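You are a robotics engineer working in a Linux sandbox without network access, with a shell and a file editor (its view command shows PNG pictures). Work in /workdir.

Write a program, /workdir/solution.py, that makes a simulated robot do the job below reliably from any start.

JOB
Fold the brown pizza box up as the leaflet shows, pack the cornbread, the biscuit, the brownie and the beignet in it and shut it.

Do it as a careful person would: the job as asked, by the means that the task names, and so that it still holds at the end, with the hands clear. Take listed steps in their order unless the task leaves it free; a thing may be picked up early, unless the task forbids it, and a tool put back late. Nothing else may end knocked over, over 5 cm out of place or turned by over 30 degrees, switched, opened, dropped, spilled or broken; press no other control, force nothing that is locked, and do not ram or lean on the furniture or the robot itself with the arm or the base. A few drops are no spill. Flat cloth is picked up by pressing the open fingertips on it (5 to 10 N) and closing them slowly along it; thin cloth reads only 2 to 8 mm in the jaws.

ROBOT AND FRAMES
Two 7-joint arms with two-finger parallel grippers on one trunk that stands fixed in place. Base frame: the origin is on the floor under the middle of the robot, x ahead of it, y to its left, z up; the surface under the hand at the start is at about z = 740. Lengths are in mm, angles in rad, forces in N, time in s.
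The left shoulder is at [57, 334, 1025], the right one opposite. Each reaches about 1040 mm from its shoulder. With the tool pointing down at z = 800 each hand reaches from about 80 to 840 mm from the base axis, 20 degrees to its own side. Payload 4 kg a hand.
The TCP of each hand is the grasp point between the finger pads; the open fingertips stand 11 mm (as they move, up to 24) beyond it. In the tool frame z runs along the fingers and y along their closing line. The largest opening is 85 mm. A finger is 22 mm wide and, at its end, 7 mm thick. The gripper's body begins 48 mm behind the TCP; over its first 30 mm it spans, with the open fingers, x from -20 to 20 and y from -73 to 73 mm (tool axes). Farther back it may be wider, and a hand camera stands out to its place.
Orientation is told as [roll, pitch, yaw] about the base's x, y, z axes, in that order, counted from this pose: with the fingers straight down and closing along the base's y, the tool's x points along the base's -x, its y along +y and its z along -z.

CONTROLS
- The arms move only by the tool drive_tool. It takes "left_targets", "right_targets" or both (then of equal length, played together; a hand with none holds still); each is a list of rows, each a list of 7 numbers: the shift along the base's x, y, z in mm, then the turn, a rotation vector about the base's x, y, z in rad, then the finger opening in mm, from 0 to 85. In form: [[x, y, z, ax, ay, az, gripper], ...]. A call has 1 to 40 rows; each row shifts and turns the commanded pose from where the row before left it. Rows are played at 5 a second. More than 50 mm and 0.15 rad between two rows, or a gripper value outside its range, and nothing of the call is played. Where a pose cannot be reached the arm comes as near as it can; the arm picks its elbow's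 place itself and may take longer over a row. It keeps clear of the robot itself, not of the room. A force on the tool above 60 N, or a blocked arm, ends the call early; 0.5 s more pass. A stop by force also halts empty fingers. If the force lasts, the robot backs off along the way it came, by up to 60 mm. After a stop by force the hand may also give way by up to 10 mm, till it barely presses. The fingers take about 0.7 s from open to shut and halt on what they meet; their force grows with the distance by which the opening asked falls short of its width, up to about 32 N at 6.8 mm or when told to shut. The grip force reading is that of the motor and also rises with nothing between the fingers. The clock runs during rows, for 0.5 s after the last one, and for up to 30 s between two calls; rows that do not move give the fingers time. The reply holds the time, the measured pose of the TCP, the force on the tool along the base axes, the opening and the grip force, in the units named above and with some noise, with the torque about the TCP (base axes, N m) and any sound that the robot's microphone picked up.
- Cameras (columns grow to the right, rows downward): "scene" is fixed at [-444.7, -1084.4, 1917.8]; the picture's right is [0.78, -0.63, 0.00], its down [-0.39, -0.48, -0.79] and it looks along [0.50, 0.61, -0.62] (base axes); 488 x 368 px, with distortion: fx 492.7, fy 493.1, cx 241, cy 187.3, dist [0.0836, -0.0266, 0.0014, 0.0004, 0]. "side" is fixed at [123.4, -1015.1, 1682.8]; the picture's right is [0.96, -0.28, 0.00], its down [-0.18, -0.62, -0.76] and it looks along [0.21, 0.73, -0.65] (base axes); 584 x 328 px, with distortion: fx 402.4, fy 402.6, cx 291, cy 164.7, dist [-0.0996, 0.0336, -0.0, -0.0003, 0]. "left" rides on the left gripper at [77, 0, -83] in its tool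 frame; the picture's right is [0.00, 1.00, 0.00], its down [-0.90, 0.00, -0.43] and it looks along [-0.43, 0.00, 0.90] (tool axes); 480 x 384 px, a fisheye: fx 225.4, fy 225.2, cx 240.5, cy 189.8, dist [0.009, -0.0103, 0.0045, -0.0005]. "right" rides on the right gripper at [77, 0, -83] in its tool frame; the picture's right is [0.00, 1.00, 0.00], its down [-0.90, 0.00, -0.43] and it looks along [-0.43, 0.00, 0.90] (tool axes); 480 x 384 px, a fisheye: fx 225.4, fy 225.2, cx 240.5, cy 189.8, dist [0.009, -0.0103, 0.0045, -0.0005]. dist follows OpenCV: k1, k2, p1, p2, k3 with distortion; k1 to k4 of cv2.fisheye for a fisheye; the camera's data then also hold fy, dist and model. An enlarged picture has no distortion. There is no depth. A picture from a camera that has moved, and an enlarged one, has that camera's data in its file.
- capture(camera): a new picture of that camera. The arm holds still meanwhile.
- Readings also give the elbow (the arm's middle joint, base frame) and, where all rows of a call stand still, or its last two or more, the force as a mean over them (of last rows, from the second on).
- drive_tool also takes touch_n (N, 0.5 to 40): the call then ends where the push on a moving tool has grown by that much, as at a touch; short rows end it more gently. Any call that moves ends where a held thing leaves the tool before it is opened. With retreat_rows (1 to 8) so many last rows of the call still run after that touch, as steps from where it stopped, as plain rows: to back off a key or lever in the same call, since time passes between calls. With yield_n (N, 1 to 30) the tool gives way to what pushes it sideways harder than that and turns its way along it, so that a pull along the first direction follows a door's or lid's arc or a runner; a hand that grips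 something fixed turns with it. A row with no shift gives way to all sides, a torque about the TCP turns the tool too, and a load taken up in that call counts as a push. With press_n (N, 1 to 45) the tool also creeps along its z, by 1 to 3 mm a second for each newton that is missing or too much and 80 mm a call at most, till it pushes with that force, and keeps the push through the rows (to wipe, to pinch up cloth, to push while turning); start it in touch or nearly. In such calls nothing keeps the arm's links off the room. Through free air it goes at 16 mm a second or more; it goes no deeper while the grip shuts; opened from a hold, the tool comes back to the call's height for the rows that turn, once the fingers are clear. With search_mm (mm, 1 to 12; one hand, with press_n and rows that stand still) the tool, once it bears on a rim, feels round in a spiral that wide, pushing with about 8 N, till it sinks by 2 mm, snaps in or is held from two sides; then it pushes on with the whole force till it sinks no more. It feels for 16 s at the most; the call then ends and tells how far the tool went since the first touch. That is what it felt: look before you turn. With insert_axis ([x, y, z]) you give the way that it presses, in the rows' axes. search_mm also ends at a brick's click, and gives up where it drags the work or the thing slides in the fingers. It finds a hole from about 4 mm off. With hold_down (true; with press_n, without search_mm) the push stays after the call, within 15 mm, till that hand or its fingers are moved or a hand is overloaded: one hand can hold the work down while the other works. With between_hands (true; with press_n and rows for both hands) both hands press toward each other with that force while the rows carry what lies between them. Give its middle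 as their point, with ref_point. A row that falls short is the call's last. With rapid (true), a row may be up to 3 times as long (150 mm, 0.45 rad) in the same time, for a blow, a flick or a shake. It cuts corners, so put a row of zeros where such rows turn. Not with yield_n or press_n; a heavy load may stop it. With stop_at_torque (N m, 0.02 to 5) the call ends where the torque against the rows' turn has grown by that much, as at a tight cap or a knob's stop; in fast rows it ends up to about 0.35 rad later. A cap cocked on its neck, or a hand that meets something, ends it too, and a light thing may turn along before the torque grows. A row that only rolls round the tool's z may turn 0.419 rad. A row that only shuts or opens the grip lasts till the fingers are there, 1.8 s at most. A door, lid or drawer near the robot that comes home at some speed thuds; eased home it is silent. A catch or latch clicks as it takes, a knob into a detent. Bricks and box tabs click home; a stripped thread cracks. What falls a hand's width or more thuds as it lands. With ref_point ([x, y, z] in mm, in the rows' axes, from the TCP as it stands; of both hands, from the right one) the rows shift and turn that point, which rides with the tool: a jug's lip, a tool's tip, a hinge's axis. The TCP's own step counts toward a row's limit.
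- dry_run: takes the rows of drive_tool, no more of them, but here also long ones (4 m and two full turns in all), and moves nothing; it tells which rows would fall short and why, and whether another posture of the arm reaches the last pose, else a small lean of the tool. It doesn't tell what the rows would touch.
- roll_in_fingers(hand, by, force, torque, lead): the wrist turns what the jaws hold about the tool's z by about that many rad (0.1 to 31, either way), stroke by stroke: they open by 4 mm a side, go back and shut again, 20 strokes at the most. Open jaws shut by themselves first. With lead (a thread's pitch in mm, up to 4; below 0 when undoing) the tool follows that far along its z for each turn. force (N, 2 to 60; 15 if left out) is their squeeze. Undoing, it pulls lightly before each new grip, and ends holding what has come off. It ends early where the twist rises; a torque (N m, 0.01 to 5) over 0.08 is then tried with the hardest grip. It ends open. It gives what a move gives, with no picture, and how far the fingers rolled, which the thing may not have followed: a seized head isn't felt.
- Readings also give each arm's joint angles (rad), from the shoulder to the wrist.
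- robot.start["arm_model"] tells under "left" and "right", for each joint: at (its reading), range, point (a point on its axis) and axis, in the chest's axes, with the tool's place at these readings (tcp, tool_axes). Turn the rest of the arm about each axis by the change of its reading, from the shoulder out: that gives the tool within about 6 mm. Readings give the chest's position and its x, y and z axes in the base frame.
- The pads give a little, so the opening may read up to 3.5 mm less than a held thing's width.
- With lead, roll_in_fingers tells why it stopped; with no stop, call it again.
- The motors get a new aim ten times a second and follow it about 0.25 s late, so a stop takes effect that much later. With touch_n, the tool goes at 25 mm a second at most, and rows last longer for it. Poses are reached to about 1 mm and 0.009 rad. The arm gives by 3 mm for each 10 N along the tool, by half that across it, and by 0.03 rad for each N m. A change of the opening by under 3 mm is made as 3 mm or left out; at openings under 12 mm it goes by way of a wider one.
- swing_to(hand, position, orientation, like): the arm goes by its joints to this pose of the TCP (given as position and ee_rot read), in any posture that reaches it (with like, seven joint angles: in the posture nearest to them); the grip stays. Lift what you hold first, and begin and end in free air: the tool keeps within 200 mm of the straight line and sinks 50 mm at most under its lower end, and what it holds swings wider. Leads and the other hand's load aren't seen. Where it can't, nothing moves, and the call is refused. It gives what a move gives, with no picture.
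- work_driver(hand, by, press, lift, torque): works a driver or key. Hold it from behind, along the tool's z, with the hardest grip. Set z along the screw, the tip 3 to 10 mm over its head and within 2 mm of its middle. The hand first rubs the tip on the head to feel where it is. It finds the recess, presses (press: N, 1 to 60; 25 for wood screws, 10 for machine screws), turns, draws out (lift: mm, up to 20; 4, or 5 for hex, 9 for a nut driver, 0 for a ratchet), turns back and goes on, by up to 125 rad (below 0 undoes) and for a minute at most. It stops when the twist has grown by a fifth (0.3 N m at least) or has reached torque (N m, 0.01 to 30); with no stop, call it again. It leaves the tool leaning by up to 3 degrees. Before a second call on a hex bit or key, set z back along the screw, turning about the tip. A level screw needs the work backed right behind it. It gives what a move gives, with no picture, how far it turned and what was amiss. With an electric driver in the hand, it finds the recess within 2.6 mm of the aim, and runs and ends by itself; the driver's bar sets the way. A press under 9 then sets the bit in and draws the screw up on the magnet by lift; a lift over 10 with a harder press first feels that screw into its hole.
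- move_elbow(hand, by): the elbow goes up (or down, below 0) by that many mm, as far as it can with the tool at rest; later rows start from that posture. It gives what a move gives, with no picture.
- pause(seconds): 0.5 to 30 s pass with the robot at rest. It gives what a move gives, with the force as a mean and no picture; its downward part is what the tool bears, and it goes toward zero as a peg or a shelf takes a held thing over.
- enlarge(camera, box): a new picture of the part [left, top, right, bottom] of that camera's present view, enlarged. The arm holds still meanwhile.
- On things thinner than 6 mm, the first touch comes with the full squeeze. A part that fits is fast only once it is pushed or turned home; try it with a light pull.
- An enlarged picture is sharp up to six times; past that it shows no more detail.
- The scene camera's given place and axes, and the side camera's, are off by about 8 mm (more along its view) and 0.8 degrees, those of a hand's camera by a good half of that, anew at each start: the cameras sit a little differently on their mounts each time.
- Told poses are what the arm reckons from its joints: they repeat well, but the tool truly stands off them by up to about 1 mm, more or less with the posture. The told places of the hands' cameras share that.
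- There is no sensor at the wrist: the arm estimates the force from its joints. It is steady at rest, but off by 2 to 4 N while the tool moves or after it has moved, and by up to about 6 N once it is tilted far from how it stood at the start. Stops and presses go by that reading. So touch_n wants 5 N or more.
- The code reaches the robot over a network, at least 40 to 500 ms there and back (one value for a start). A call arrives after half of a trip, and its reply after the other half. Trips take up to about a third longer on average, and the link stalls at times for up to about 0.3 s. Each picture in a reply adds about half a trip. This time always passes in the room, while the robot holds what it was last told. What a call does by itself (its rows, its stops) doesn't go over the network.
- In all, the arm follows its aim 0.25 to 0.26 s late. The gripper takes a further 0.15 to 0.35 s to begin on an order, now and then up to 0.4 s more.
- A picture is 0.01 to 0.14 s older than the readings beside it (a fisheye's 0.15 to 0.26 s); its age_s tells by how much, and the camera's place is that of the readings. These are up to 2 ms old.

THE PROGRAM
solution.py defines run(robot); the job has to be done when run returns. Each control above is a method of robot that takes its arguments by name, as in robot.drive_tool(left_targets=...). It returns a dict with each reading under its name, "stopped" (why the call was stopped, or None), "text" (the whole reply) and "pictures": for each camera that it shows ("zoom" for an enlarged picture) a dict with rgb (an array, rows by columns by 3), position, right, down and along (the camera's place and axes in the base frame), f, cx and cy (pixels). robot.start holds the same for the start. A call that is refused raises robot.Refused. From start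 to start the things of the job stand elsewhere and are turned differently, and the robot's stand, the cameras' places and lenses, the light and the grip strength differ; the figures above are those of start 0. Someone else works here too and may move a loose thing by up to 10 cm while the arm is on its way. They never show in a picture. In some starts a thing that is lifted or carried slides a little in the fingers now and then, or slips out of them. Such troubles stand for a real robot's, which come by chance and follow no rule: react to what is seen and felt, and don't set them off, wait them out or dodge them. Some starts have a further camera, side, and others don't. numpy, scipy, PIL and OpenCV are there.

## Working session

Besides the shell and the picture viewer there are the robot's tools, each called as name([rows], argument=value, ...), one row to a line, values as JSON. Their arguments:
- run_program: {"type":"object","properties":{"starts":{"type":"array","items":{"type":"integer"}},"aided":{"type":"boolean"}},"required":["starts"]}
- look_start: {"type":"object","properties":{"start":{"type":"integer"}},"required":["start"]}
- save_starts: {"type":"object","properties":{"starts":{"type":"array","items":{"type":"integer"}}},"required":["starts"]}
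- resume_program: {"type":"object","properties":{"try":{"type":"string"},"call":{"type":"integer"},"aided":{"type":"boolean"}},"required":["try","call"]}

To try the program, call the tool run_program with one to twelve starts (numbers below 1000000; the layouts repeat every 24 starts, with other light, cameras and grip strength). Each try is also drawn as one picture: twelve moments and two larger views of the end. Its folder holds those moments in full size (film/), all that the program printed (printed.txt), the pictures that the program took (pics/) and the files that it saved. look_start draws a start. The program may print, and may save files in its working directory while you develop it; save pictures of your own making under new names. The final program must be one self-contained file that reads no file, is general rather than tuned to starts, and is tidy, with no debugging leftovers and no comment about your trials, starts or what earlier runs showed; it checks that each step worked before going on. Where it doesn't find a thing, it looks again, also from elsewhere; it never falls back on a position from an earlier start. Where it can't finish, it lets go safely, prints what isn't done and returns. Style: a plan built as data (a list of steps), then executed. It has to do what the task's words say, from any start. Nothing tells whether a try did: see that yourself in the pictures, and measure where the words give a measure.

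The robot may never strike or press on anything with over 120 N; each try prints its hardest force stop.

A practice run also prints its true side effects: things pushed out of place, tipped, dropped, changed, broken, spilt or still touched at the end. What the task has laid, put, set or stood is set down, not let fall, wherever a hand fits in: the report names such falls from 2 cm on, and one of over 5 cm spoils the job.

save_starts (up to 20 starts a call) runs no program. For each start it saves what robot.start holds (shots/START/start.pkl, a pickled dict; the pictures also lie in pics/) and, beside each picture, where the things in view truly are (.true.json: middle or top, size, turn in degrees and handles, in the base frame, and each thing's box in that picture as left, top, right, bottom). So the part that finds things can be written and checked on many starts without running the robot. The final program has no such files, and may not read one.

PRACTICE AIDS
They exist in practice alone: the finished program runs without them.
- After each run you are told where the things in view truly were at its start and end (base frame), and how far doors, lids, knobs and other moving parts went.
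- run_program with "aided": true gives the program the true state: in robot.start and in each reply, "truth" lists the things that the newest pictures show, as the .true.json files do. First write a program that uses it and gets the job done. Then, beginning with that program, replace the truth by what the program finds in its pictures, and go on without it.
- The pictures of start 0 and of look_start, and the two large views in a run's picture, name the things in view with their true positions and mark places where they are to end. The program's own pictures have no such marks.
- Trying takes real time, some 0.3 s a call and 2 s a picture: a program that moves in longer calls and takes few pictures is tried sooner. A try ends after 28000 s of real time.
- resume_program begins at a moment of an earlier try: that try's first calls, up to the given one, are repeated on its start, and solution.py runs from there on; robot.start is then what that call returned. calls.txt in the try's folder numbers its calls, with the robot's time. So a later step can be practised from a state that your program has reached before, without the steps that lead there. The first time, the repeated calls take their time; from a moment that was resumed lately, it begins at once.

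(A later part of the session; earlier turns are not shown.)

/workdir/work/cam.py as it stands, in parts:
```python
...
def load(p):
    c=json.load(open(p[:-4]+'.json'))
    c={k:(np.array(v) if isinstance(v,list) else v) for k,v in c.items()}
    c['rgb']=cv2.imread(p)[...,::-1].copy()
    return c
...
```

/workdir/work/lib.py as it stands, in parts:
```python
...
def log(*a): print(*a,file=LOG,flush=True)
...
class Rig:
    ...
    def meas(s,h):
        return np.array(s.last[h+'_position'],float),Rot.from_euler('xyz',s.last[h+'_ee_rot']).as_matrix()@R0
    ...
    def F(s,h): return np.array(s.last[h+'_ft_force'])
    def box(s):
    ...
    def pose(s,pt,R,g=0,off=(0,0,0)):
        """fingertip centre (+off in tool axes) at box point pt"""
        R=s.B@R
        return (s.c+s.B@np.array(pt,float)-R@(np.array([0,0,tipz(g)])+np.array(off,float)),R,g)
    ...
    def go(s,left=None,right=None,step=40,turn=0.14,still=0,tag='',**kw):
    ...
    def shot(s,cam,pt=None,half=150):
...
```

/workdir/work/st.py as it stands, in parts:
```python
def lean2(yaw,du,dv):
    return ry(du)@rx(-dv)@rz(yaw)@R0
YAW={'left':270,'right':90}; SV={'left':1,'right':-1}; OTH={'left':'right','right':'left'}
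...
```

View /workdir/work/m.png

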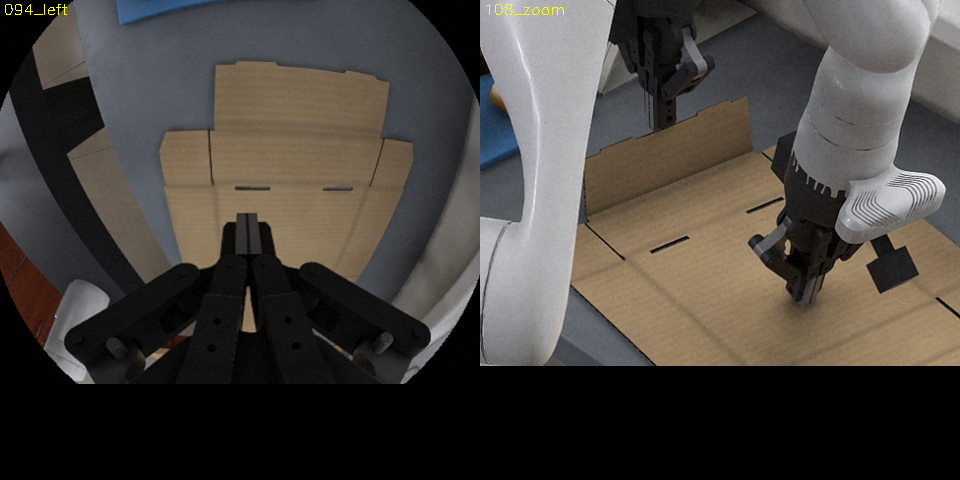

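```bash
cd /workdir; ls . work runs; cat work/lib.py; cat work/st.py; cat work/e8.py; cat work/b.sh work/p.sh
```

```text
.:
pics
runs
shots
solution.py
start0
work

runs:
003_start6
004_start6
005_start10
006_start10
007_start10
008_start10
009_start10
010_start20
011_start20
012_start9
013_start9

work:
b.sh
cam.py
e1.py
e2.py
e3.py
e4.py
e5.py
e6.py
e7.py
e8.py
gm.py
leaf1.png
leaf2.png
leaf3.png
lib.py
m.png
m_left0.png
m_left1.png
m_right0.png
m_right1.png
m_scene0.png
m_scene1.png
mont.py
ortho.png
p.sh
st.py
summ.py
import numpy as np, json, cv2
from scipy.spatial.transform import Rotation as Rot, Slerp
np.set_printoptions(precision=1,suppress=True,linewidth=200)
LOG=open('log.txt','w')
def log(*a): print(*a,file=LOG,flush=True)
R0=np.diag([-1.,1,-1])
def rz(d): return Rot.from_euler('z',d,degrees=True).as_matrix()
def ry(d): return Rot.from_euler('y',d,degrees=True).as_matrix()
def rx(d): return Rot.from_euler('x',d,degrees=True).as_matrix()
def ori(yaw,lean=0,toward=0):
    """fingers down, turned by yaw; wrist leaning by lean degrees toward azimuth `toward`"""
    a=np.radians(toward); ax=np.array([-np.sin(a),np.cos(a),0])
    return Rot.from_rotvec(ax*np.radians(lean)).as_matrix()@rz(yaw)@R0
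def tipz(w):
    return 10.5+np.sqrt(57.1**2-(w/2-4.9)**2)-43
class Rig:
    def __init__(s,robot):
        s.r=robot; s.now={}; s.last=robot.start; s.p={}; s.R={}; s.g={}; s.truth={}
        s.take(robot.start)
        for h in ('left','right'):
            s.sync(h); s.g[h]=float(np.clip(round(s.last[h+'_gripper_width']),0,85))
            if s.g[h]<2: s.g[h]=0
    def take(s,r):
        if 'left_position' in r: s.last=r
        if 'truth' in r:
            s.now={t['name'].replace('brown pizza box ',''):t for t in r['truth']}; s.truth.update(s.now)
        return r
    def meas(s,h):
        return np.array(s.last[h+'_position'],float),Rot.from_euler('xyz',s.last[h+'_ee_rot']).as_matrix()@R0
    def sync(s,h): s.p[h],s.R[h]=s.meas(h)
    def F(s,h): return np.array(s.last[h+'_ft_force'])
    def box(s):
        b=s.truth['brown pizza box']; s.c=np.array([b['centre'][0],b['centre'][1],740.]); s.yaw=(b['yaw']%360)-180; s.B=rz(s.yaw)
        M={'right side':(-86.5,0),'left side':(86.5,0),'front wall':(0,91.5),'back wall':(0,-91.5)}
        A=[(0,0)];P=[s.c[:2]]
        for n,m in M.items():
            if n in s.now: A.append(m);P.append(s.now[n]['pivot'][:2])
        A=np.array(A,float);P=np.array(P);a=A-A.mean(0);p=P-P.mean(0)
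        if len(A)>3 and b['tilt']<2:
            y=np.degrees(np.arctan2((a[:,0]*p[:,1]-a[:,1]*p[:,0]).sum(),(a*p).sum()))
            s.yaw=float(np.clip(y,s.yaw-.5,s.yaw+.5)); s.B=rz(s.yaw); s.c[:2]=P.mean(0)-s.B[:2,:2]@A.mean(0)
    def up(s,h,z=130,g=None):
        p=s.p[h].copy(); p[2]=740+z; return (p,s.R[h],s.g[h] if g is None else g)
    def aim(s,h,yaw):
        """turn wrist (fingers down) to box yaw, unwrapped"""
        s.go(**{h:(s.p[h],rz(s.yawof(h))@R0,s.g[h])})
        j7=s.last[h+'_joint angles'][6]; sg=-1 if h=='left' else 1
        d=(yaw+s.yaw-s.yawof(h)+180)%360-180
        d=min((d-360,d,d+360),key=lambda d:abs(j7+sg*np.radians(d)))
        if abs(d)>1: s.yawto(h,d)
    def yawof(s,h):
        y=s.R[h][:,1]; return np.degrees(np.arctan2(-y[0],y[1]))
    def pose(s,pt,R,g=0,off=(0,0,0)):
        """fingertip centre (+off in tool axes) at box point pt"""
        R=s.B@R
        return (s.c+s.B@np.array(pt,float)-R@(np.array([0,0,tipz(g)])+np.array(off,float)),R,g)
    def tip(s,h,off=(0,0,0)):
        p,R=s.meas(h); return s.B.T@(p+R@(np.array([0,0,tipz(s.last[h+'_gripper_width'])])+np.array(off,float))-s.c)
    def go(s,left=None,right=None,step=40,turn=0.14,still=0,tag='',**kw):
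        way={h:(w if isinstance(w,list) else [w]) for h,w in (('left',left),('right',right)) if w is not None}
        rows={h:[] for h in way}
        for i in range(len(next(iter(way.values())))):
            d={h:(w[i][0]-s.p[h],Rot.from_matrix(w[i][1]@s.R[h].T).as_rotvec()) for h,w in way.items()}
            n=int(max(1,*[np.ceil(max(np.linalg.norm(a)/step,np.linalg.norm(b)/turn)) for a,b in d.values()]))
            for h,w in way.items():
                rows[h]+=[[*map(float,d[h][0]/n),*map(float,d[h][1]/n),float(w[i][2])]]*n
                s.p[h],s.R[h],s.g[h]=w[i]
        for h in way: rows[h]+=[[0,0,0,0,0,0,float(s.g[h])]]*still
        N=len(rows[h])
        for k in range(0,N,40):
            r=s.take(s.r.drive_tool(**{h+'_targets':rows[h][k:k+40] for h in rows},**kw))
            if r['stopped']: break
        if r['stopped'] and 'left the tool' in r['stopped'] and len(way[h])==1:
            for h in way: s.sync(h)
            return s.go(**way,step=step,turn=turn,still=still,tag=tag,**kw)
        err={h:f"{s.B.T@(s.meas(h)[0]-s.p[h])} {np.degrees(s.B.T@Rot.from_matrix(s.meas(h)[1]@s.R[h].T).as_rotvec())}" for h in way}
        if r['stopped'] or 'press_n' in kw or 'reach' in r['text']:
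            for h in way: s.sync(h)
        if tag or r['stopped'] or 'reach' in r['text']: s.rep(tag,way,err)
        return r
    def rep(s,tag,hs=('left','right'),err=None):
        r=s.last
        std=('time','position','ee_rot','ft_force','wrist_torque','gripper_width','grasp_force','joint angles','elbow','chest','joints allow','mean force')
        ex=[l for l in r['text'].split('\n') if not any(k in l.split(':')[0] for k in std)]
        print(tag,'t%.0f'%r['time'],*[f"{h[0]} tip{s.tip(h)} F{s.B.T@s.F(h)} w{r[h+'_gripper_width']:.0f} j7 {r[h+'_joint angles'][6]:.1f}"+(f" e{err[h]}" if err else '') for h in hs],'|',s.ang(),'|',*[e[:110] for e in ex],file=LOG,flush=True)
    def ang(s):
        sh=lambda n:''.join(w[0] for w in n.split()).upper() if ' ' in n else n
        b=s.now.get('brown pizza box',{})
        return ' '.join(f"{sh(n)}{t['now']:.0f}" for n,t in s.now.items() if 'now' in t and abs(t['now'])>0.5)+f" box{b.get('centre')} {b.get('yaw')} t{b.get('tilt')}"
    def yawto(s,h,dy):
        n=int(np.ceil(abs(np.radians(dy))/0.4)); z=s.R[h][:,2]*(-np.radians(dy)/n)
        s.take(s.r.drive_tool(**{h+'_targets':[[0,0,0,*map(float,z),float(s.g[h])]]*n}))
        s.R[h]=Rot.from_rotvec(z*n).as_matrix()@s.R[h]
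    def shot(s,cam,pt=None,half=150):
        if pt is None: return s.take(s.r.capture(camera=cam))['pictures'][cam]
        if cam in ('left','right'):
            p,R=s.meas(cam); c=dict(s.r.start['pictures'].get(cam,{})) or dict(f=225.,cx=240,cy=190,model='fisheye',dist=[0]*4,rgb=np.zeros((384,480)))
            c.update(position=p+R@[77,0,-83],right=R@[0,1,0],down=R@[-.9036,0,-.4284],along=R@[-.4284,0,.9036])
        else:
            if cam not in FIX: FIX[cam]=s.r.start['pictures'].get(cam) or s.r.capture(camera=cam)['pictures'][cam]
            c=FIX[cam]
        P=s.c+s.B@np.array(pt,float); uv=proj(c,P); hh=half*c['f']/np.linalg.norm(P-c['position'])
        H,W=c['rgb'].shape[:2]
        b=[int(max(0,uv[0]-hh)),int(max(0,uv[1]-hh)),int(min(W,uv[0]+hh)),int(min(H,uv[1]+hh))]
        return s.take(s.r.enlarge(camera=cam,box=b))['pictures']['zoom']
FIX={}
def proj(c,P):
    d=np.asarray(P,float)-c['position']; x=d@c['right'];y=d@c['down'];z=d@c['along']
    m=c.get('model')
    if m=='fisheye':
        r=np.hypot(x,y)+1e-9; th=np.arctan2(r,z); k=c['dist']
        td=th*(1+k[0]*th**2+k[1]*th**4+k[2]*th**6+k[3]*th**8)
        u,v=td*x/r,td*y/r
    else:
        u,v=x/z,y/z
    return np.stack([c['cx']+c['f']*u,c['cy']+c.get('fy',c['f'])*v],-1)
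def lean2(yaw,du,dv):
    return ry(du)@rx(-dv)@rz(yaw)@R0
YAW={'left':270,'right':90}; SV={'left':1,'right':-1}; OTH={'left':'right','right':'left'}
def hold(g,h,u,v,R,w,depth=12,z=100):
    g.go(**{h:g.pose((u,v,z),R,w)})
    g.go(**{h:g.pose((u,v,14),R,w)})
    g.go(**{h:g.pose((u,v,3-depth),R,w)},step=4)
def park(g,h,z=130,v=110,w=0):
    g.go(**{h:g.up(h,z)}); g.go(**{h:g.pose((0,SV[h]*v,z-20),lean2(YAW[h],0,0),w)})
SH={'left':np.array([60,330,1025.]),'right':np.array([60,-330,1025.])}
def reach(g,h,pts,R,lo=290,hi=700):
    for _ in range(40):
        W=[g.c+g.B@(np.array(p)-R[:,2]*334)-SH[h] for p in pts]; d=[np.linalg.norm(w) for w in W]
        if max(d)>hi: e=-W[np.argmax(d)]
        elif min(d)<lo: e=W[np.argmin(d)]
        else: break
        e=g.B.T@e; ax=np.cross([0,0,1],e); R=Rot.from_rotvec(ax/np.linalg.norm(ax)*np.radians(1)).as_matrix()@R
    return R
def drag(g,x,y,yaw=0,pl=(0,120),pr=(0,-230),depth=6):
    RL=g.B@lean2(270-g.yaw,0,12); RR=g.B@lean2(90-g.yaw,0,-5)
    PP=lambda z:dict(left=g.pose((*pl,z),g.B.T@RL,0),right=g.pose((*pr,z),g.B.T@RR,0))
    g.go(**PP(100)); g.go(**PP(12)); g.go(**PP(3-depth),step=4,tag='press')
    c0,y0=g.c.copy(),g.yaw; W={'left':[],'right':[]}
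    for t in np.linspace(0,1,7)[1:]:
        g.c=c0+t*(np.array([x,y,740.])-c0); g.yaw=y0+t*(yaw-y0); g.B=rz(g.yaw)
        for h,p in PP(3-depth).items(): W[h].append(p)
    g.go(**W,step=8,tag='drag')
    g.go(**PP(100),tag='dragged'); g.box()
def side(g,s,pk=150):
    h='right' if s>0 else 'left'; o=OTH[h]; V=40*SV[h]; y=YAW[h]
    R=lean2(y,2*s,0); sy=-SV[h]*s; w=0; off=(0,7*sy,0)
    P=lambda u,z:g.pose((s*u,V,z),R,w,off)
    hp=(-s*10,-V); RH=reach(g,o,[(*hp,0)],lean2(YAW[o],0,25*SV[o]))
    g.go(**{h:P(147,90),o:g.pose((*hp,90),RH,0)})
    g.go(**{h:P(147,12),o:g.pose((*hp,14),RH,0)})
    g.go(**{h:P(147,-3),o:g.pose((*hp,-8),RH,0)},step=4,tag='down')
    arc=lambda L,A,t=0:[P(86.5+L*np.cos(a)+t*np.sin(a),L*np.sin(a)-t*np.cos(a)) for a in np.radians(A)]
    g.go(**{h:P(132,-3)},step=3,tag='in')
    g.go(**{h:arc(45.5,range(0,56,5))},step=5,tag='lift')
    g.go(**{h:P(147,45)},step=10)
    w=70; off=(0,-35*sy,0); R=lean2(y,3*s,0)
    g.go(**{h:[P(147,60),P(147,60),P(147,60),P(147,8)]},step=15)
    g.go(**{h:[P(138,8),P(128,18),P(114,30),P(90,42)]+arc(42,range(pk-50,pk+1,5),1.5)},step=6,still=1)
    g.take(g.r.pause(seconds=8)); g.rep('pk',[h])
    g.go(**{h:arc(42,range(pk,60,-15),1.5)},step=12)
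    g.go(**{h:g.up(h,100),o:g.up(o,110)},tag='free'); g.box()
def ear(g,su,sv,peak=145):
    h='left' if sv>0 else 'right'
    R=reach(g,h,[(su*125,sv*135,22),(su*40,sv*60,22)],lean2(YAW[h],0,8*sv)); r=45; z=22
    def P(a,z=z,extra=0):
        a=np.radians(a); d=np.array([-np.sin(a),np.cos(a)]); n=np.array([np.cos(a),np.sin(a)])
        sup=max(7*abs(n[0])+11*abs(n[1]),13.5*abs(n[0])+7.5*abs(n[1]))+1.5+extra
        q=np.array([86.5,88.3])+d*r+n*sup
        return g.pose((su*q[0],sv*q[1],z),R,0)
    g.go(**{h:[P(0,100,22),P(0,z,22)]})
    g.go(**{h:[P(a) for a in range(0,peak+1,10)]},step=10)
    g.take(g.r.pause(seconds=8)); g.rep('epk',[h])
    g.go(**{h:[P(a) for a in range(peak,59,-15)]+[P(60,100)]},step=15)
def ears(g,sv):
    h='left' if sv>0 else 'right'; o=OTH[h]
    RH=reach(g,o,[(0,-40*sv,0)],lean2(YAW[o],0,15*SV[o]))
    g.go(**{h:g.pose((0,130*sv,100),lean2(YAW[h],0,8*sv),0),o:g.pose((0,-40*sv,90),RH,0)})
    hold(g,o,0,-40*sv,RH,0,8,90)
    ear(g,1,sv); ear(g,-1,sv)
    g.go(**{o:g.up(o,120)},tag='ears'); g.box()
def run(robot):
    g=Rig(robot); g.box()
    g.go(left=(np.array([400,150,1020.]),g.R['left'],85))
    g.aim('left',270); g.aim('right',90)
    R=lean2(90,0,0)
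    for name,u,v,z in (('table',170,-200,0),('card',0,0,3)):
        g.go(right=[g.pose((u,v,80),R,0),g.pose((u,v,10),R,0)]); g.go(right=g.pose((u,v,z-7),R,0),step=3,tag=name)
        g.go(right=g.pose((u,v-25,z-7),R,0),step=3,tag='-v')
        g.go(right=g.pose((u,v,z-7),R,0),step=3,tag='+v')
        g.go(right=g.up('right',100))
    g.box()
    drag(g,465,-200)
    side(g,1); side(g,-1)
    ears(g,-1); ears(g,1)
    g.shot('left')
    g.go(left=g.pose((0,200,120),lean2(270,0,0),0)); g.aim('left',180)
    g.rep('ready')
    hold(g,'right',0,-30,lean2(90,0,-15),0,10)
    R=lean2(180,0,2)
    P=lambda v,z:g.pose((0,v,z),R,0,(0,7,0))
    g.go(left=[P(213,90),P(213,10)])
    g.go(left=[P(213,-3),P(198,-3)],step=3,tag='in')
    for a in range(0,80,20):
        g.go(left=[P(150+48*np.cos(t),48*np.sin(t)) for t in np.radians([a+5,a+10,a+15,a+20])],step=6,tag=f'a{a+20}')
    g.shot('scene',(0,100,20),150)
    g.go(left=P(215,50),step=10,tag='rel')
#!/bin/bash
cd /workdir/work; cat lib.py "$@" > ../solution.py; python3 -m py_compile ../solution.py && rm -rf ../__pycache__
#!/bin/bash
d=$(ls -d /workdir/runs/* | tail -1); [ -n "$1" ] && d=$(ls -d /workdir/runs/$1*)
cat $(find $d -name log.txt) | cut -c1-260
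```

View /workdir/start0/pics/000_scene.png

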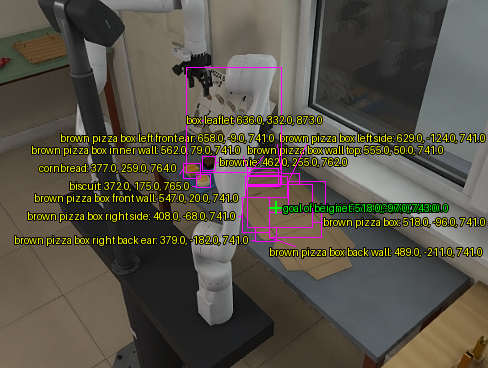

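View /workdir/start0/pics/000_right.png

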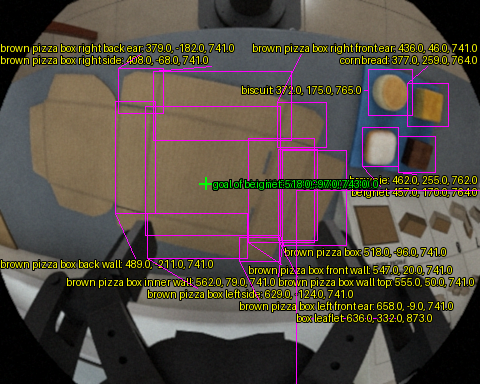

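View /workdir/start0/pics/000_left.png

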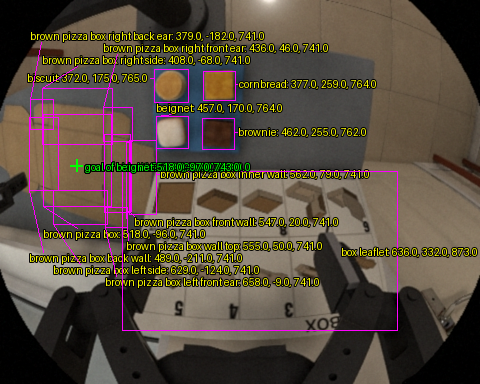

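```bash
cd /workdir; python3 -c "
import json
d=json.load(open('shots/9/pics/000_right.true.json'))
for t in (d if isinstance(d,list) else d.get('things',d)): print(json.dumps(t)[:330])
" | head -24; work/p.sh 013 | cut -c1-200; cat work/gm.py | head -40
```

```text
{"name": "brown pizza box", "centre": [463.0, -234.0, 741.0], "size": [173.0, 183.0, 3.0], "yaw": 155.0, "tilt": 0, "foot_top_z": [740.0, 743.0], "box": [153, 86, 277, 205]}
{"name": "cornbread", "centre": [398.0, 188.0, 764.0], "size": [48.0, 48.0, 28.0], "yaw": -89.0, "tilt": 0, "foot_top_z": [750.0, 778.0], "box": [400, 118, 429, 146]}
{"name": "brown pizza box inside", "top": [462.0, -235.0, 743.0], "size": [146.0, 146.0], "yaw": 155.0}
{"name": "biscuit", "centre": [394.0, 104.0, 765.0], "size": [53.0, 53.0, 31.0], "yaw": -93.0, "tilt": 0, "foot_top_z": [750.0, 781.0], "box": [370, 109, 400, 140]}
{"name": "brownie", "centre": [483.0, 184.0, 762.0], "size": [50.0, 46.0, 24.0], "yaw": -96.0, "tilt": 0, "foot_top_z": [750.0, 774.0], "box": [391, 156, 419, 182]}
{"name": "beignet", "centre": [479.0, 99.0, 764.0], "size": [54.0, 54.0, 29.0], "yaw": -86.0, "tilt": 0, "foot_top_z": [750.0, 779.0], "box": [363, 152, 389, 179]}
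{"name": "brown pizza box right side", "centre": [360.0, -185.0, 741.0], "moves": "turns", "axis": [0.43, 0.9, 0.0], "pivot": [385.0, -197.0, 741.0], "now": -0.0, "shut_open": [90.0, 0.0], "box": [182, 60, 290, 130]}
{"name": "blue serving board", "centre": [438.0, 144.0, 745.0], "size": [165.0, 165.0, 10.0], "yaw": -93.0, "tilt": 0, "foot_top_z": [740.0, 750.0], "box": [347, 97, 431, 185]}
{"name": "brown pizza box right front ear", "centre": [410.0, -79.0, 741.0], "handles": [[424.0, -60.0, 741.0]], "moves": "turns", "axis": [0.9, -0.43, 0.0], "pivot": [397.0, -105.0, 741.0], "now": -0.0, "shut_open": [90.0, 0.0], "box": [275, 103, 313, 143]}
{"name": "brown pizza box front wall", "centre": [514.0, -126.0, 741.0], "moves": "turns", "axis": [0.9, -0.43, 0.0], "pivot": [502.0, -151.0, 741.0], "now": -0.0, "shut_open": [90.0, 0.0], "box": [235, 129, 302, 216]}
{"name": "box leaflet", "centre": [639.0, 285.0, 873.0], "size": [420.0, 193.0, 265.0], "yaw": -90.0, "tilt": 0, "foot_top_z": [740.0, 1005.0], "box": [329, 190, 497, 350]}
{"name": "brown pizza box wall top", "centre": [527.0, -98.0, 741.0], "moves": "turns", "axis": [0.9, -0.43, 0.0], "pivot": [526.0, -101.0, 741.0], "now": -0.0, "shut_open": [90.0, 0.0], "box": [260, 144, 304, 214]}
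{"name": "brown pizza box inner wall", "centre": [540.0, -71.0, 741.0], "handles": [[548.0, -53.0, 741.0]], "moves": "turns", "axis": [0.9, -0.43, 0.0], "pivot": [529.0, -95.0, 741.0], "now": -0.0, "shut_open": [90.0, 0.0], "box": [262, 145, 324, 223]}
{"name": "brown pizza box right back ear", "centre": [310.0, -291.0, 741.0], "handles": [[304.0, -314.0, 741.0]], "moves": "turns", "axis": [-0.9, 0.43, 0.0], "pivot": [322.0, -265.0, 741.0], "now": 0.0, "shut_open": [90.0, 0.0], "box": [155, 52, 198, 90]}
{"name": "brown pizza box back wall", "centre": [412.0, -342.0, 741.0], "moves": "turns", "axis": [-0.9, 0.43, 0.0], "pivot": [424.0, -317.0, 741.0], "now": -0.0, "shut_open": [90.0, 0.0], "box": [130, 75, 185, 170]}
{"name": "brown pizza box left side", "centre": [566.0, -283.0, 741.0], "moves": "turns", "axis": [-0.43, -0.9, 0.0], "pivot": [541.0, -271.0, 741.0], "now": -0.0, "shut_open": [90.0, 0.0], "box": [149, 169, 234, 225]}
table t17 r tip[ 169.7 -200.1   -0.6] F[-3.8 -0.6 12. ] w0 j7 -0.9 e[-0.4 -0.   6.4] [-0.1 -0.2  0.3] |  box[463.0, -234.0, 741.0] 155.0 t0 |
-v t20 r tip[ 171.5 -220.8   -0.7] F[-1.2  6.6 11.7] w0 j7 -0.8 e[1.3 4.1 6.3] [ 0.2 -0.4  0.4] |  box[463.0, -234.0, 741.0] 155.0 t0 |
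+v t22 r tip[ 171.7 -206.3   -0.7] F[-1. -6. 11.] w0 j7 -0.9 e[ 1.5 -6.2  6.3] [-0.2 -0.3 -0.2] |  box[463.0, -234.0, 741.0] 155.0 t0 |
card t27 r tip[-0.6 -0.7  2.1] F[-2.6 -2.1 13.7] w0 j7 -1.3 e[-0.6 -0.7  6.1] [0.1 0.  0.2] |  box[463.0, -234.0, 741.0] 155.0 t0 |
-v t30 r tip[  0.8 -21.4   2.2] F[-1.2  4.  12.9] w0 j7 -1.2 e[0.7 3.3 6.2] [ 0.5 -0.2  0.2] |  box[459.0, -246.0, 741.0] 155.0 t0 |
+v t32 r tip[ 0.9 -4.1  2.1] F[-1.3 -6.4 14.6] w0 j7 -1.2 e[ 0.8 -4.   6.1] [-0.2 -0.1 -0. ] |  box[464.0, -236.0, 741.0] 155.0 t0 |
press t38 l tip[ -0.  119.5   3.2] F[-3.1 -0.   9.8] w0 j7 -1.6 e[-0.2 -0.5  6.2] [-0.1 -0.2  0.2] r tip[  -0.7 -229.2    2.6] F[-3.4  2.1 16. ] w0 j7 0.0 e[-0.9  0.7  5.6] [ 0.2 -0.3  0.2] |  box[464
drag t42 l tip[  2.  118.2   3.3] F[ 3.2 -2.1  7.7] w0 j7 -1.4 e[ 1.7 -1.6  6.2] [-0.4 -0.7  0.1] r tip[  -2.2 -231.5    2.3] F[-6.7 -1.5 13.8] w0 j7 -0.3 e[-2.2 -1.4  5.3] [-0.3 -0.  -0.1] |  box[469
dragged t44 l tip[ -0.3 119.5 100.5] F[ 0.3 -1.5 -0.6] w0 j7 -1.5 e[-0.4 -0.5  0.5] [ 0.  -0.2  0.1] r tip[  -0.2 -228.8   99.9] F[-1.1 -0.2 -0.7] w0 j7 -0.5 e[-0.3  1.2 -0.1] [-0.1 -0.3  0.2] |  box[
down t49 l tip[-10.2  38.6   5.5] F[-5.1  4.6 21.7] w0 j7 -1.2 e[-0.2 -1.2 13.4] [-0.6 -0.2  0.1] r tip[152.9 -40.5  -0.8] F[-2.   0.2  3.5] w0 j7 -1.2 e[-1.1 -0.4  2.5] [-0.1 -0.1  0.3] |  box[469.0,
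in t51 r tip[144.3 -42.6  -0.6] F[ 8.5 -2.4 -1.3] w0 j7 -1.2 e[ 4.9 -2.5  2.7] [-0.2 -1.   0.2] |  box[468.0, -209.0, 741.0] 171.0 t0 |
lift t55 r tip[117.9 -40.4  36.9] F[-0.2  0.2 -0.3] w0 j7 -1.2 e[-1.8 -0.4 -0.1] [-0.1 -0.1  0.3] | LS3 box[467.0, -209.0, 741.0] 171.0 t0 |
pk t73 r tip[ 13.7 -40.4  23.7] F[ 0.2 -0.2  0. ] w70 j7 -1.0 | LS3 box[468.0, -209.0, 741.0] 171.0 t0 |
free t76 l tip[-10.7  39.1  88.1] F[ 0.8  0.1 -0.8] w0 j7 -1.3 e[-0.8 -0.9  0.2] [ 0.  -0.1  0.1] r tip[ 61.7 -40.6  83.4] F[-1.5 -0.8 -0.6] w70 j7 -1.1 e[-2.2 -0.6 -0.8] [ 0.1 -0.3  0.3] | LS3 box[46
down t81 l tip[-155.1   39.3   -1.4] F[-1.7  1.8 10.1] w0 j7 -1.6 e[-1.1 -0.7  1.9] [ 0.  -0.   0.2] r tip[  7.9 -40.5   6.4] F[-8.2 -3.6 34. ] w0 j7 -0.4 e[-2.1 -0.7 14.3] [ 0.5 -0.2  0. ] | LS3 box[
in t82 l tip[-145.7   39.    -1.2] F[-10.9   3.1   8.3] w0 j7 -1.6 e[-6.5 -1.1  2.1] [0.1 0.6 0. ] | LS3 box[468.0, -209.0, 741.0] 171.0 t0 |
lift t85 l tip[-120.5   40.1   36.4] F[ 0.4  0.2 -0.9] w0 j7 -1.6 e[-0.9  0.1 -0.6] [ 0.  -0.   0.1] | LS3 box[470.0, -209.0, 741.0] 170.0 t0 |
pk t105 l tip[-16.1  39.2  24.4] F[-0.7  1.5  0.1] w71 j7 -1.7 | LS3 box[470.0, -209.0, 741.0] 171.0 t0 |
free t108 l tip[-64.2  38.9  83.9] F[ 0.6 -0.6 -0.3] w71 j7 -1.7 e[-0.3 -1.1 -0.4] [-0.  -0.1 -0. ] r tip[  7.8 -41.3  87.3] F[-1.6  0.6  0.1] w0 j7 -0.6 e[-2.3 -1.3 -0.6] [-0.  -0.1 -0.1] | LS3 box[4
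epk t128 r tip[ 42.8 -64.9  21.1] F[-1.1  0.  -0.2] w0 j7 -0.8 | LS3 box[470.0, -210.0, 741.0] 170.0 t0 |
epk t147 r tip[-46.6 -65.2  22. ] F[ 0.  -0.1  0.5] w0 j7 -0.8 | LS3 box[470.0, -210.0, 741.0] 170.0 t0 |
ears t151 l tip[-0.8 40.1 95.4] F[-0.5 -0.9  0.5] w0 j7 -1.5 e[-0.8  0.  -1. ] [0.2 0.  0.2] | LS3 box[470.0, -210.0, 741.0] 170.0 t0 |
epk t172 l tip[44.2 63.9 21.4] F[0.7 0.8 1.5] w0 j7 -1.6 | LS3 box[471.0, -210.0, 741.0] 170.0 t0 |
epk t189 l tip[-45.6  63.3  21.6] F[-1.2  0.3  1.2] w0 j7 -1.5 | LS3 box[471.0, -210.0, 741.0] 170.0 t0 |
ears t194 r tip[ -1.4 -40.4  96.6] F[-1.5 -0.3 -0.7] w0 j7 -0.9 e[-1.4 -0.4  0.2] [0.  0.  0.1] | LS3 box[471.0, -210.0, 741.0] 171.0 t0 |
ready t197 l tip[ -0.5 198.8 119.2] F[ 0.7 -0.1 -0.4] w0 j7 -0.3 r tip[ -2.7 -40.3  96.6] F[-1.4 -0.1 -0.7] w0 j7 -0.9 | LS3 box[471.0, -210.0, 741.0] 171.0 t0 |
in t205 l tip[ -0.5 212.2  -1.4] F[-1.3 11.7  8.2] w0 j7 -0.2 e[-0.6  6.9  1.9] [ 0.7 -0.1  0.4] | LS3 box[471.0, -210.0, 741.0] 170.0 t0 |
a20 t207 l tip[ -0.3 210.   13.7] F[-1.  10.4  1.8] w0 j7 -0.2 e[-0.3  7.5 -2.4] [0.9 0.  0.4] | IW6 WT6 FW2 LS3 box[471.0, -210.0, 741.0] 171.0 t0 |
a40 t208 l tip[ -0.4 201.8  30.1] F[-0.6 13.8  4.1] w0 j7 -0.2 e[-0.4  7.6 -0.5] [0.9 0.  0.6] | IW17 WT18 LS3 box[471.0, -211.0, 741.0] 171.0 t0 |
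a60 t209 l tip[ -0.  187.4  43.9] F[-2.5 11.2  8.6] w0 j7 -0.2 e[-0.1  6.1  2.6] [ 0.7 -0.1  0.6] | IW38 WT18 LS3 box[471.0, -211.0, 741.0] 171.0 t0 |
a80 t211 l tip[  0.  166.2  52.1] F[-0.5  4.3 10.7] w0 j7 -0.3 e[-0.1  0.8  5.1] [ 0.1 -0.2  0.4] | IW69 WT13 LS3 box[471.0, -211.0, 741.0] 171.0 t0 |
rel t213 l tip[ -0.9 221.1  48.7] F[-0.8 -0.   0.4] w0 j7 -0.2 e[-1. -1. -1.] [ 0.1 -0.1  0.2] | IW32 WT5 LS3 box[471.0, -211.0, 741.0] 171.0 t0 |
import numpy as np
from scipy.spatial.transform import Rotation as Rot
def bx(c,h,R=np.eye(3)): return (np.array(c,float),np.array(h,float),R)
def link(a,b,hx,ht):
    a=np.array(a,float);b=np.array(b,float);d=b-a;L=np.linalg.norm(d);d/=L
    R=np.array([[1,0,0],[0,d[1],d[0]],[0,-d[0],d[1]]])
    m=(a+b)/2
    return bx([0,m[0],m[1]],[hx,ht,L/2+ht*.7],R)
def gripper(w):
    dy=w/2-4.9; dz=np.sqrt(57.1**2-dy*dy); t=10.5+dz-43; Z=-138.5
    B={}
    ang=np.arctan2(37.6,43)-np.arctan2(dy,dz)
    k=np.array([30.6+31.5*np.cos(ang)+4.1*np.sin(ang),54.9+Z+31.5*np.sin(ang)-4.1*np.cos(ang)])
    for s in (1,-1):
        B[f'pad{s}']=bx([0,s*(w/2+3.5),t-18.75],[11,3.5,18.75])
        B[f'back{s}']=bx([0,s*(w/2+10),t-25],[7.5,3.5,17])
        i0=np.array([12.7,61.4+Z]); i1=i0+[dy,dz]; o1=np.array([30.6,54.9+Z])+[dy,dz]
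        f=lambda p:[s*p[0],p[1]]
        B[f'ik{s}']=link(f(i0),f(i1),19.5,6)
        B[f'of{s}']=link(f(k),f(o1),13.5,6)
        B[f'fo{s}']=link(f(i1),f(o1),8,6)
        B[f'ok{s}']=link(f([30.6,54.9+Z]),f(k),6,6)
    B['palm']=bx([0,0,-80],[20,42,16])
    B['body']=bx([0,0,-115],[37.5,37.5,25])
    B['wrist']=bx([0,0,-230],[43,43,90])
    B['cam']=bx([85,0,-100],[14,14,14],Rot.from_euler('y',-25,degrees=True).as_matrix())
    B['stalk']=bx([55,0,-116],[20,6,9])
    B['vis']=bx([57,0,-158],[22,46,20])
    B['blk']=bx([-40,0,-108],[10,20,22])
    return B
SG=np.array([[i,j,k] for i in(-1,1) for j in(-1,1) for k in(-1,1)])
ED=[(a,b) for a in range(8) for b in range(a) if bin(a^b).count('1')==1]
def corners(b): return b[0]+(SG*b[1])@b[2].T
```

```bash
cd /workdir; ls runs/013_start9; head -30 runs/013_start9/calls.txt | cut -c1-150; cat work/e7.py | head -40
```

```text
calls.txt
film
film.png
log.txt
pics
printed.txt
solution.py
1 1.0 s drive_tool
2 1.8 s drive_tool
3 6.0 s drive_tool
4 6.8 s drive_tool
5 12.1 s drive_tool
6 15.4 s drive_tool
7 17.2 s drive_tool
8 19.6 s drive_tool
9 21.9 s drive_tool
10 23.1 s drive_tool
11 25.5 s drive_tool
12 27.1 s drive_tool
13 29.5 s drive_tool
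14 31.9 s drive_tool
15 32.9 s drive_tool
16 36.0 s drive_tool
17 37.2 s drive_tool
18 38.5 s drive_tool
19 42.5 s drive_tool
20 43.7 s drive_tool
21 46.3 s drive_tool
22 47.4 s drive_tool
23 49.2 s drive_tool
24 51.0 s drive_tool
25 54.7 s drive_tool
26 56.1 s drive_tool
27 58.6 s drive_tool
28 64.6 s drive_tool
29 73.2 s pause
30 75.1 s drive_tool
def run(robot):
    g=Rig(robot); g.box()
    g.go(left=(np.array([400,150,1020.]),g.R['left'],85))
    g.aim('left',270); g.aim('right',90)
    drag(g,465,-200)
    side(g,1); side(g,-1)
    ears(g,-1); ears(g,1)
    g.shot('left')
    g.go(left=g.pose((0,200,120),lean2(270,0,0),0)); g.aim('left',180)
    g.rep('ready')
    hold(g,'right',0,-30,lean2(90,0,-15),85,8)
    R=lean2(180,0,2)
    P=lambda v,z:g.pose((0,v,z),R,0,(0,7,0))
    g.go(left=[P(213,90),P(213,10)])
    g.go(left=[P(213,-1),P(201,-1)],step=3,tag='in')
    for a in range(0,50,10):
        g.go(left=[P(91.5+109*np.cos(t),109*np.sin(t)) for t in np.radians([a+3,a+6,a+10])],step=6,tag=f'a{a+10}')
    g.shot('scene',(0,100,20),150)
    g.go(left=P(215,85),step=10,tag='rel')
```

```bash
cd /workdir; cat > work/e9.py <<'EOF'
def both(g,u,z,lean=0,w=0,V=0):
    o={}
    for h,s in (('right',1),('left',-1)):
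        sy=-SV[h]*s
        off=(0,7*sy,0) if w==0 else (0,-w/2*sy,0)
        o[h]=g.pose((s*u,V,z),lean2(YAW[h],lean*s,0),w,off)
    return o
def path(g,pts,**k):
    W={'left':[],'right':[]}
    for u,z in pts:
        for h,p in both(g,u,z,**k).items(): W[h].append(p)
    return W
def short(g,tag):
    a=lambda n:g.truth[n]['now']
    e=lambda h:(g.B.T@(g.meas(h)[0]-g.p[h]))[[0,2]]
    return f"{tag}[R{a('right side'):.0f} L{a('left side'):.0f} F{(g.B.T@g.F('left'))[0]:.0f},{(g.B.T@g.F('right'))[0]:.0f} e{e('left')[0]:.1f},{e('right')[0]:.1f}]"
def run(robot):
    g=Rig(robot); g.shot('right'); g.box()
    g.go(**both(g,155,100),tag='pre')
    g.go(**both(g,150,12))
    for lean,z,ov in ((0,-1,3),(0,-1,5),(0,-1,7),(0,-1,10),(0,-3,5),(0,-3,7),(4,-1,5),(4,-1,7),(-4,-1,5),(-4,-1,7),(10,-1,7),(0,1,5)):
        g.box()
        g.go(**both(g,147,8,lean=lean)); g.go(**both(g,147,z,lean=lean),step=4)
        g.go(**both(g,141-ov,z,lean=lean),step=2.5); s=short(g,'in')
        for zz in (3,7,13):
            g.go(**both(g,86.5+np.sqrt(54.5**2-zz**2)-ov,zz,lean=lean),step=2); s+=short(g,f' z{zz}')
        log(lean,z,ov,s,g.truth['brown pizza box']['centre'],g.truth['brown pizza box']['yaw'])
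        g.go(**both(g,150,13,lean=lean),step=5)
    g.shot('left'); g.shot('right')
EOF
work/b.sh st.py e9.py
```

```text
(no output)
```

resume_program(try="013_start9", call=20, aided=true)

```text
start 9: the program ran to its end; ended at 158 s after 89 calls; force stops 0; side effects: none; picture: runs/014_start9/film.png
truly, at the start (base frame, mm): brown pizza box middle [463.0, -234.0, 741.0], turned 155.0 degrees; cornbread middle [398.0, 188.0, 764.0], turned -89.0 degrees; brown pizza box inside top [462.0, -235.0, 743.0], turned 155.0 degrees; biscuit middle [394.0, 104.0, 765.0], turned -93.0 degrees; brownie middle [483.0, 184.0, 762.0], turned -96.0 degrees; beignet middle [479.0, 99.0, 764.0], turned -86.0 degrees; brown pizza box right side middle [360.0, -185.0, 741.0], turned to -0.0 degrees (shut 90.0, open 0.0); blue serving board middle [438.0, 144.0, 745.0], turned -93.0 degrees; brown pizza box right front ear middle [410.0, -79.0, 741.0], turned to -0.0 degrees (shut 90.0, open 0.0); brown pizza box front wall middle [514.0, -126.0, 741.0], turned to -0.0 degrees (shut 90.0, open 0.0); box leaflet middle [639.0, 285.0, 873.0], turned -90.0 degrees; brown pizza box wall top middle [527.0, -98.0, 741.0], turned to -0.0 degrees (shut 90.0, open 0.0); brown pizza box inner wall middle [540.0, -71.0, 741.0], turned to -0.0 degrees (shut 90.0, open 0.0); brown pizza box right back ear middle [310.0, -291.0, 741.0], turned to 0.0 degrees (shut 90.0, open 0.0); brown pizza box back wall middle [412.0, -342.0, 741.0], turned to -0.0 degrees (shut 90.0, open 0.0); brown pizza box left side middle [566.0, -283.0, 741.0], turned to -0.0 degrees (shut 90.0, open 0.0)
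truly, at the end (base frame, mm): brown pizza box middle [470.0, -198.0, 742.0], turned 170.0 degrees; cornbread middle [398.0, 188.0, 764.0], turned -89.0 degrees; brown pizza box inside top [470.0, -200.0, 743.0], turned 170.0 degrees; biscuit middle [394.0, 104.0, 765.0], turned -93.0 degrees; brownie middle [483.0, 184.0, 762.0], turned -96.0 degrees; beignet middle [479.0, 99.0, 764.0], turned -86.0 degrees; brown pizza box right side middle [358.0, -178.0, 742.0], turned to -0.0 degrees (shut 90.0, open 0.0); brown pizza box left side middle [583.0, -219.0, 742.0], turned to -0.1 degrees (shut 90.0, open 0.0); brown pizza box right front ear middle [379.0, -62.0, 742.0], turned to 1.0 degrees (shut 90.0, open 0.0); brown pizza box left front ear middle [603.0, -103.0, 742.0], turned to 1.0 degrees (shut 90.0, open 0.0); brown pizza box right back ear middle [337.0, -294.0, 742.0], turned to 0.1 degrees (shut 90.0, open 0.0); brown pizza box left back ear middle [561.0, -334.0, 742.0], turned to 0.1 degrees (shut 90.0, open 0.0); brown pizza box front wall middle [491.0, -81.0, 742.0], turned to 0.4 degrees (shut 90.0, open 0.0); brown pizza box back wall middle [449.0, -316.0, 742.0], turned to -0.0 degrees (shut 90.0, open 0.0); brown pizza box wall top middle [497.0, -51.0, 742.0], turned to 0.3 degrees (shut 90.0, open 0.0); brown pizza box inner wall middle [502.0, -21.0, 742.0], turned to 0.2 degrees (shut 90.0, open 0.0)
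truly, parts that move: brown pizza box right side turns from 90 (shut) to 0 (open) degrees: -0 at the start, -0 to 1.7 on the way, -0 at the end; brown pizza box right front ear turns from 90 (shut) to 0 (open) degrees: -0 at the start, -0.1 to 1.3 on the way, 1 at the end; brown pizza box front wall turns from 90 (shut) to 0 (open) degrees: -0 at the start, -0.2 to 0.4 on the way, 0.4 at the end; brown pizza box wall top turns from 90 (shut) to 0 (open) degrees: -0 at the start, -0.1 to 0.5 on the way, 0.3 at the end; brown pizza box inner wall turns from 90 (shut) to 0 (open) degrees: -0 at the start, -0.3 to 0.2 on the way, 0.2 at the end; brown pizza box right back ear turns from 90 (shut) to 0 (open) degrees: 0 at the start, 0 to 0.6 on the way, 0.1 at the end; brown pizza box back wall turns from 90 (shut) to 0 (open) degrees: -0 at the start, -1.9 to 0.1 on the way, -0 at the end; brown pizza box left side turns from 90 (shut) to 0 (open) degrees: -0 at the start, -0.1 to 1.7 on the way, -0.1 at the end
```

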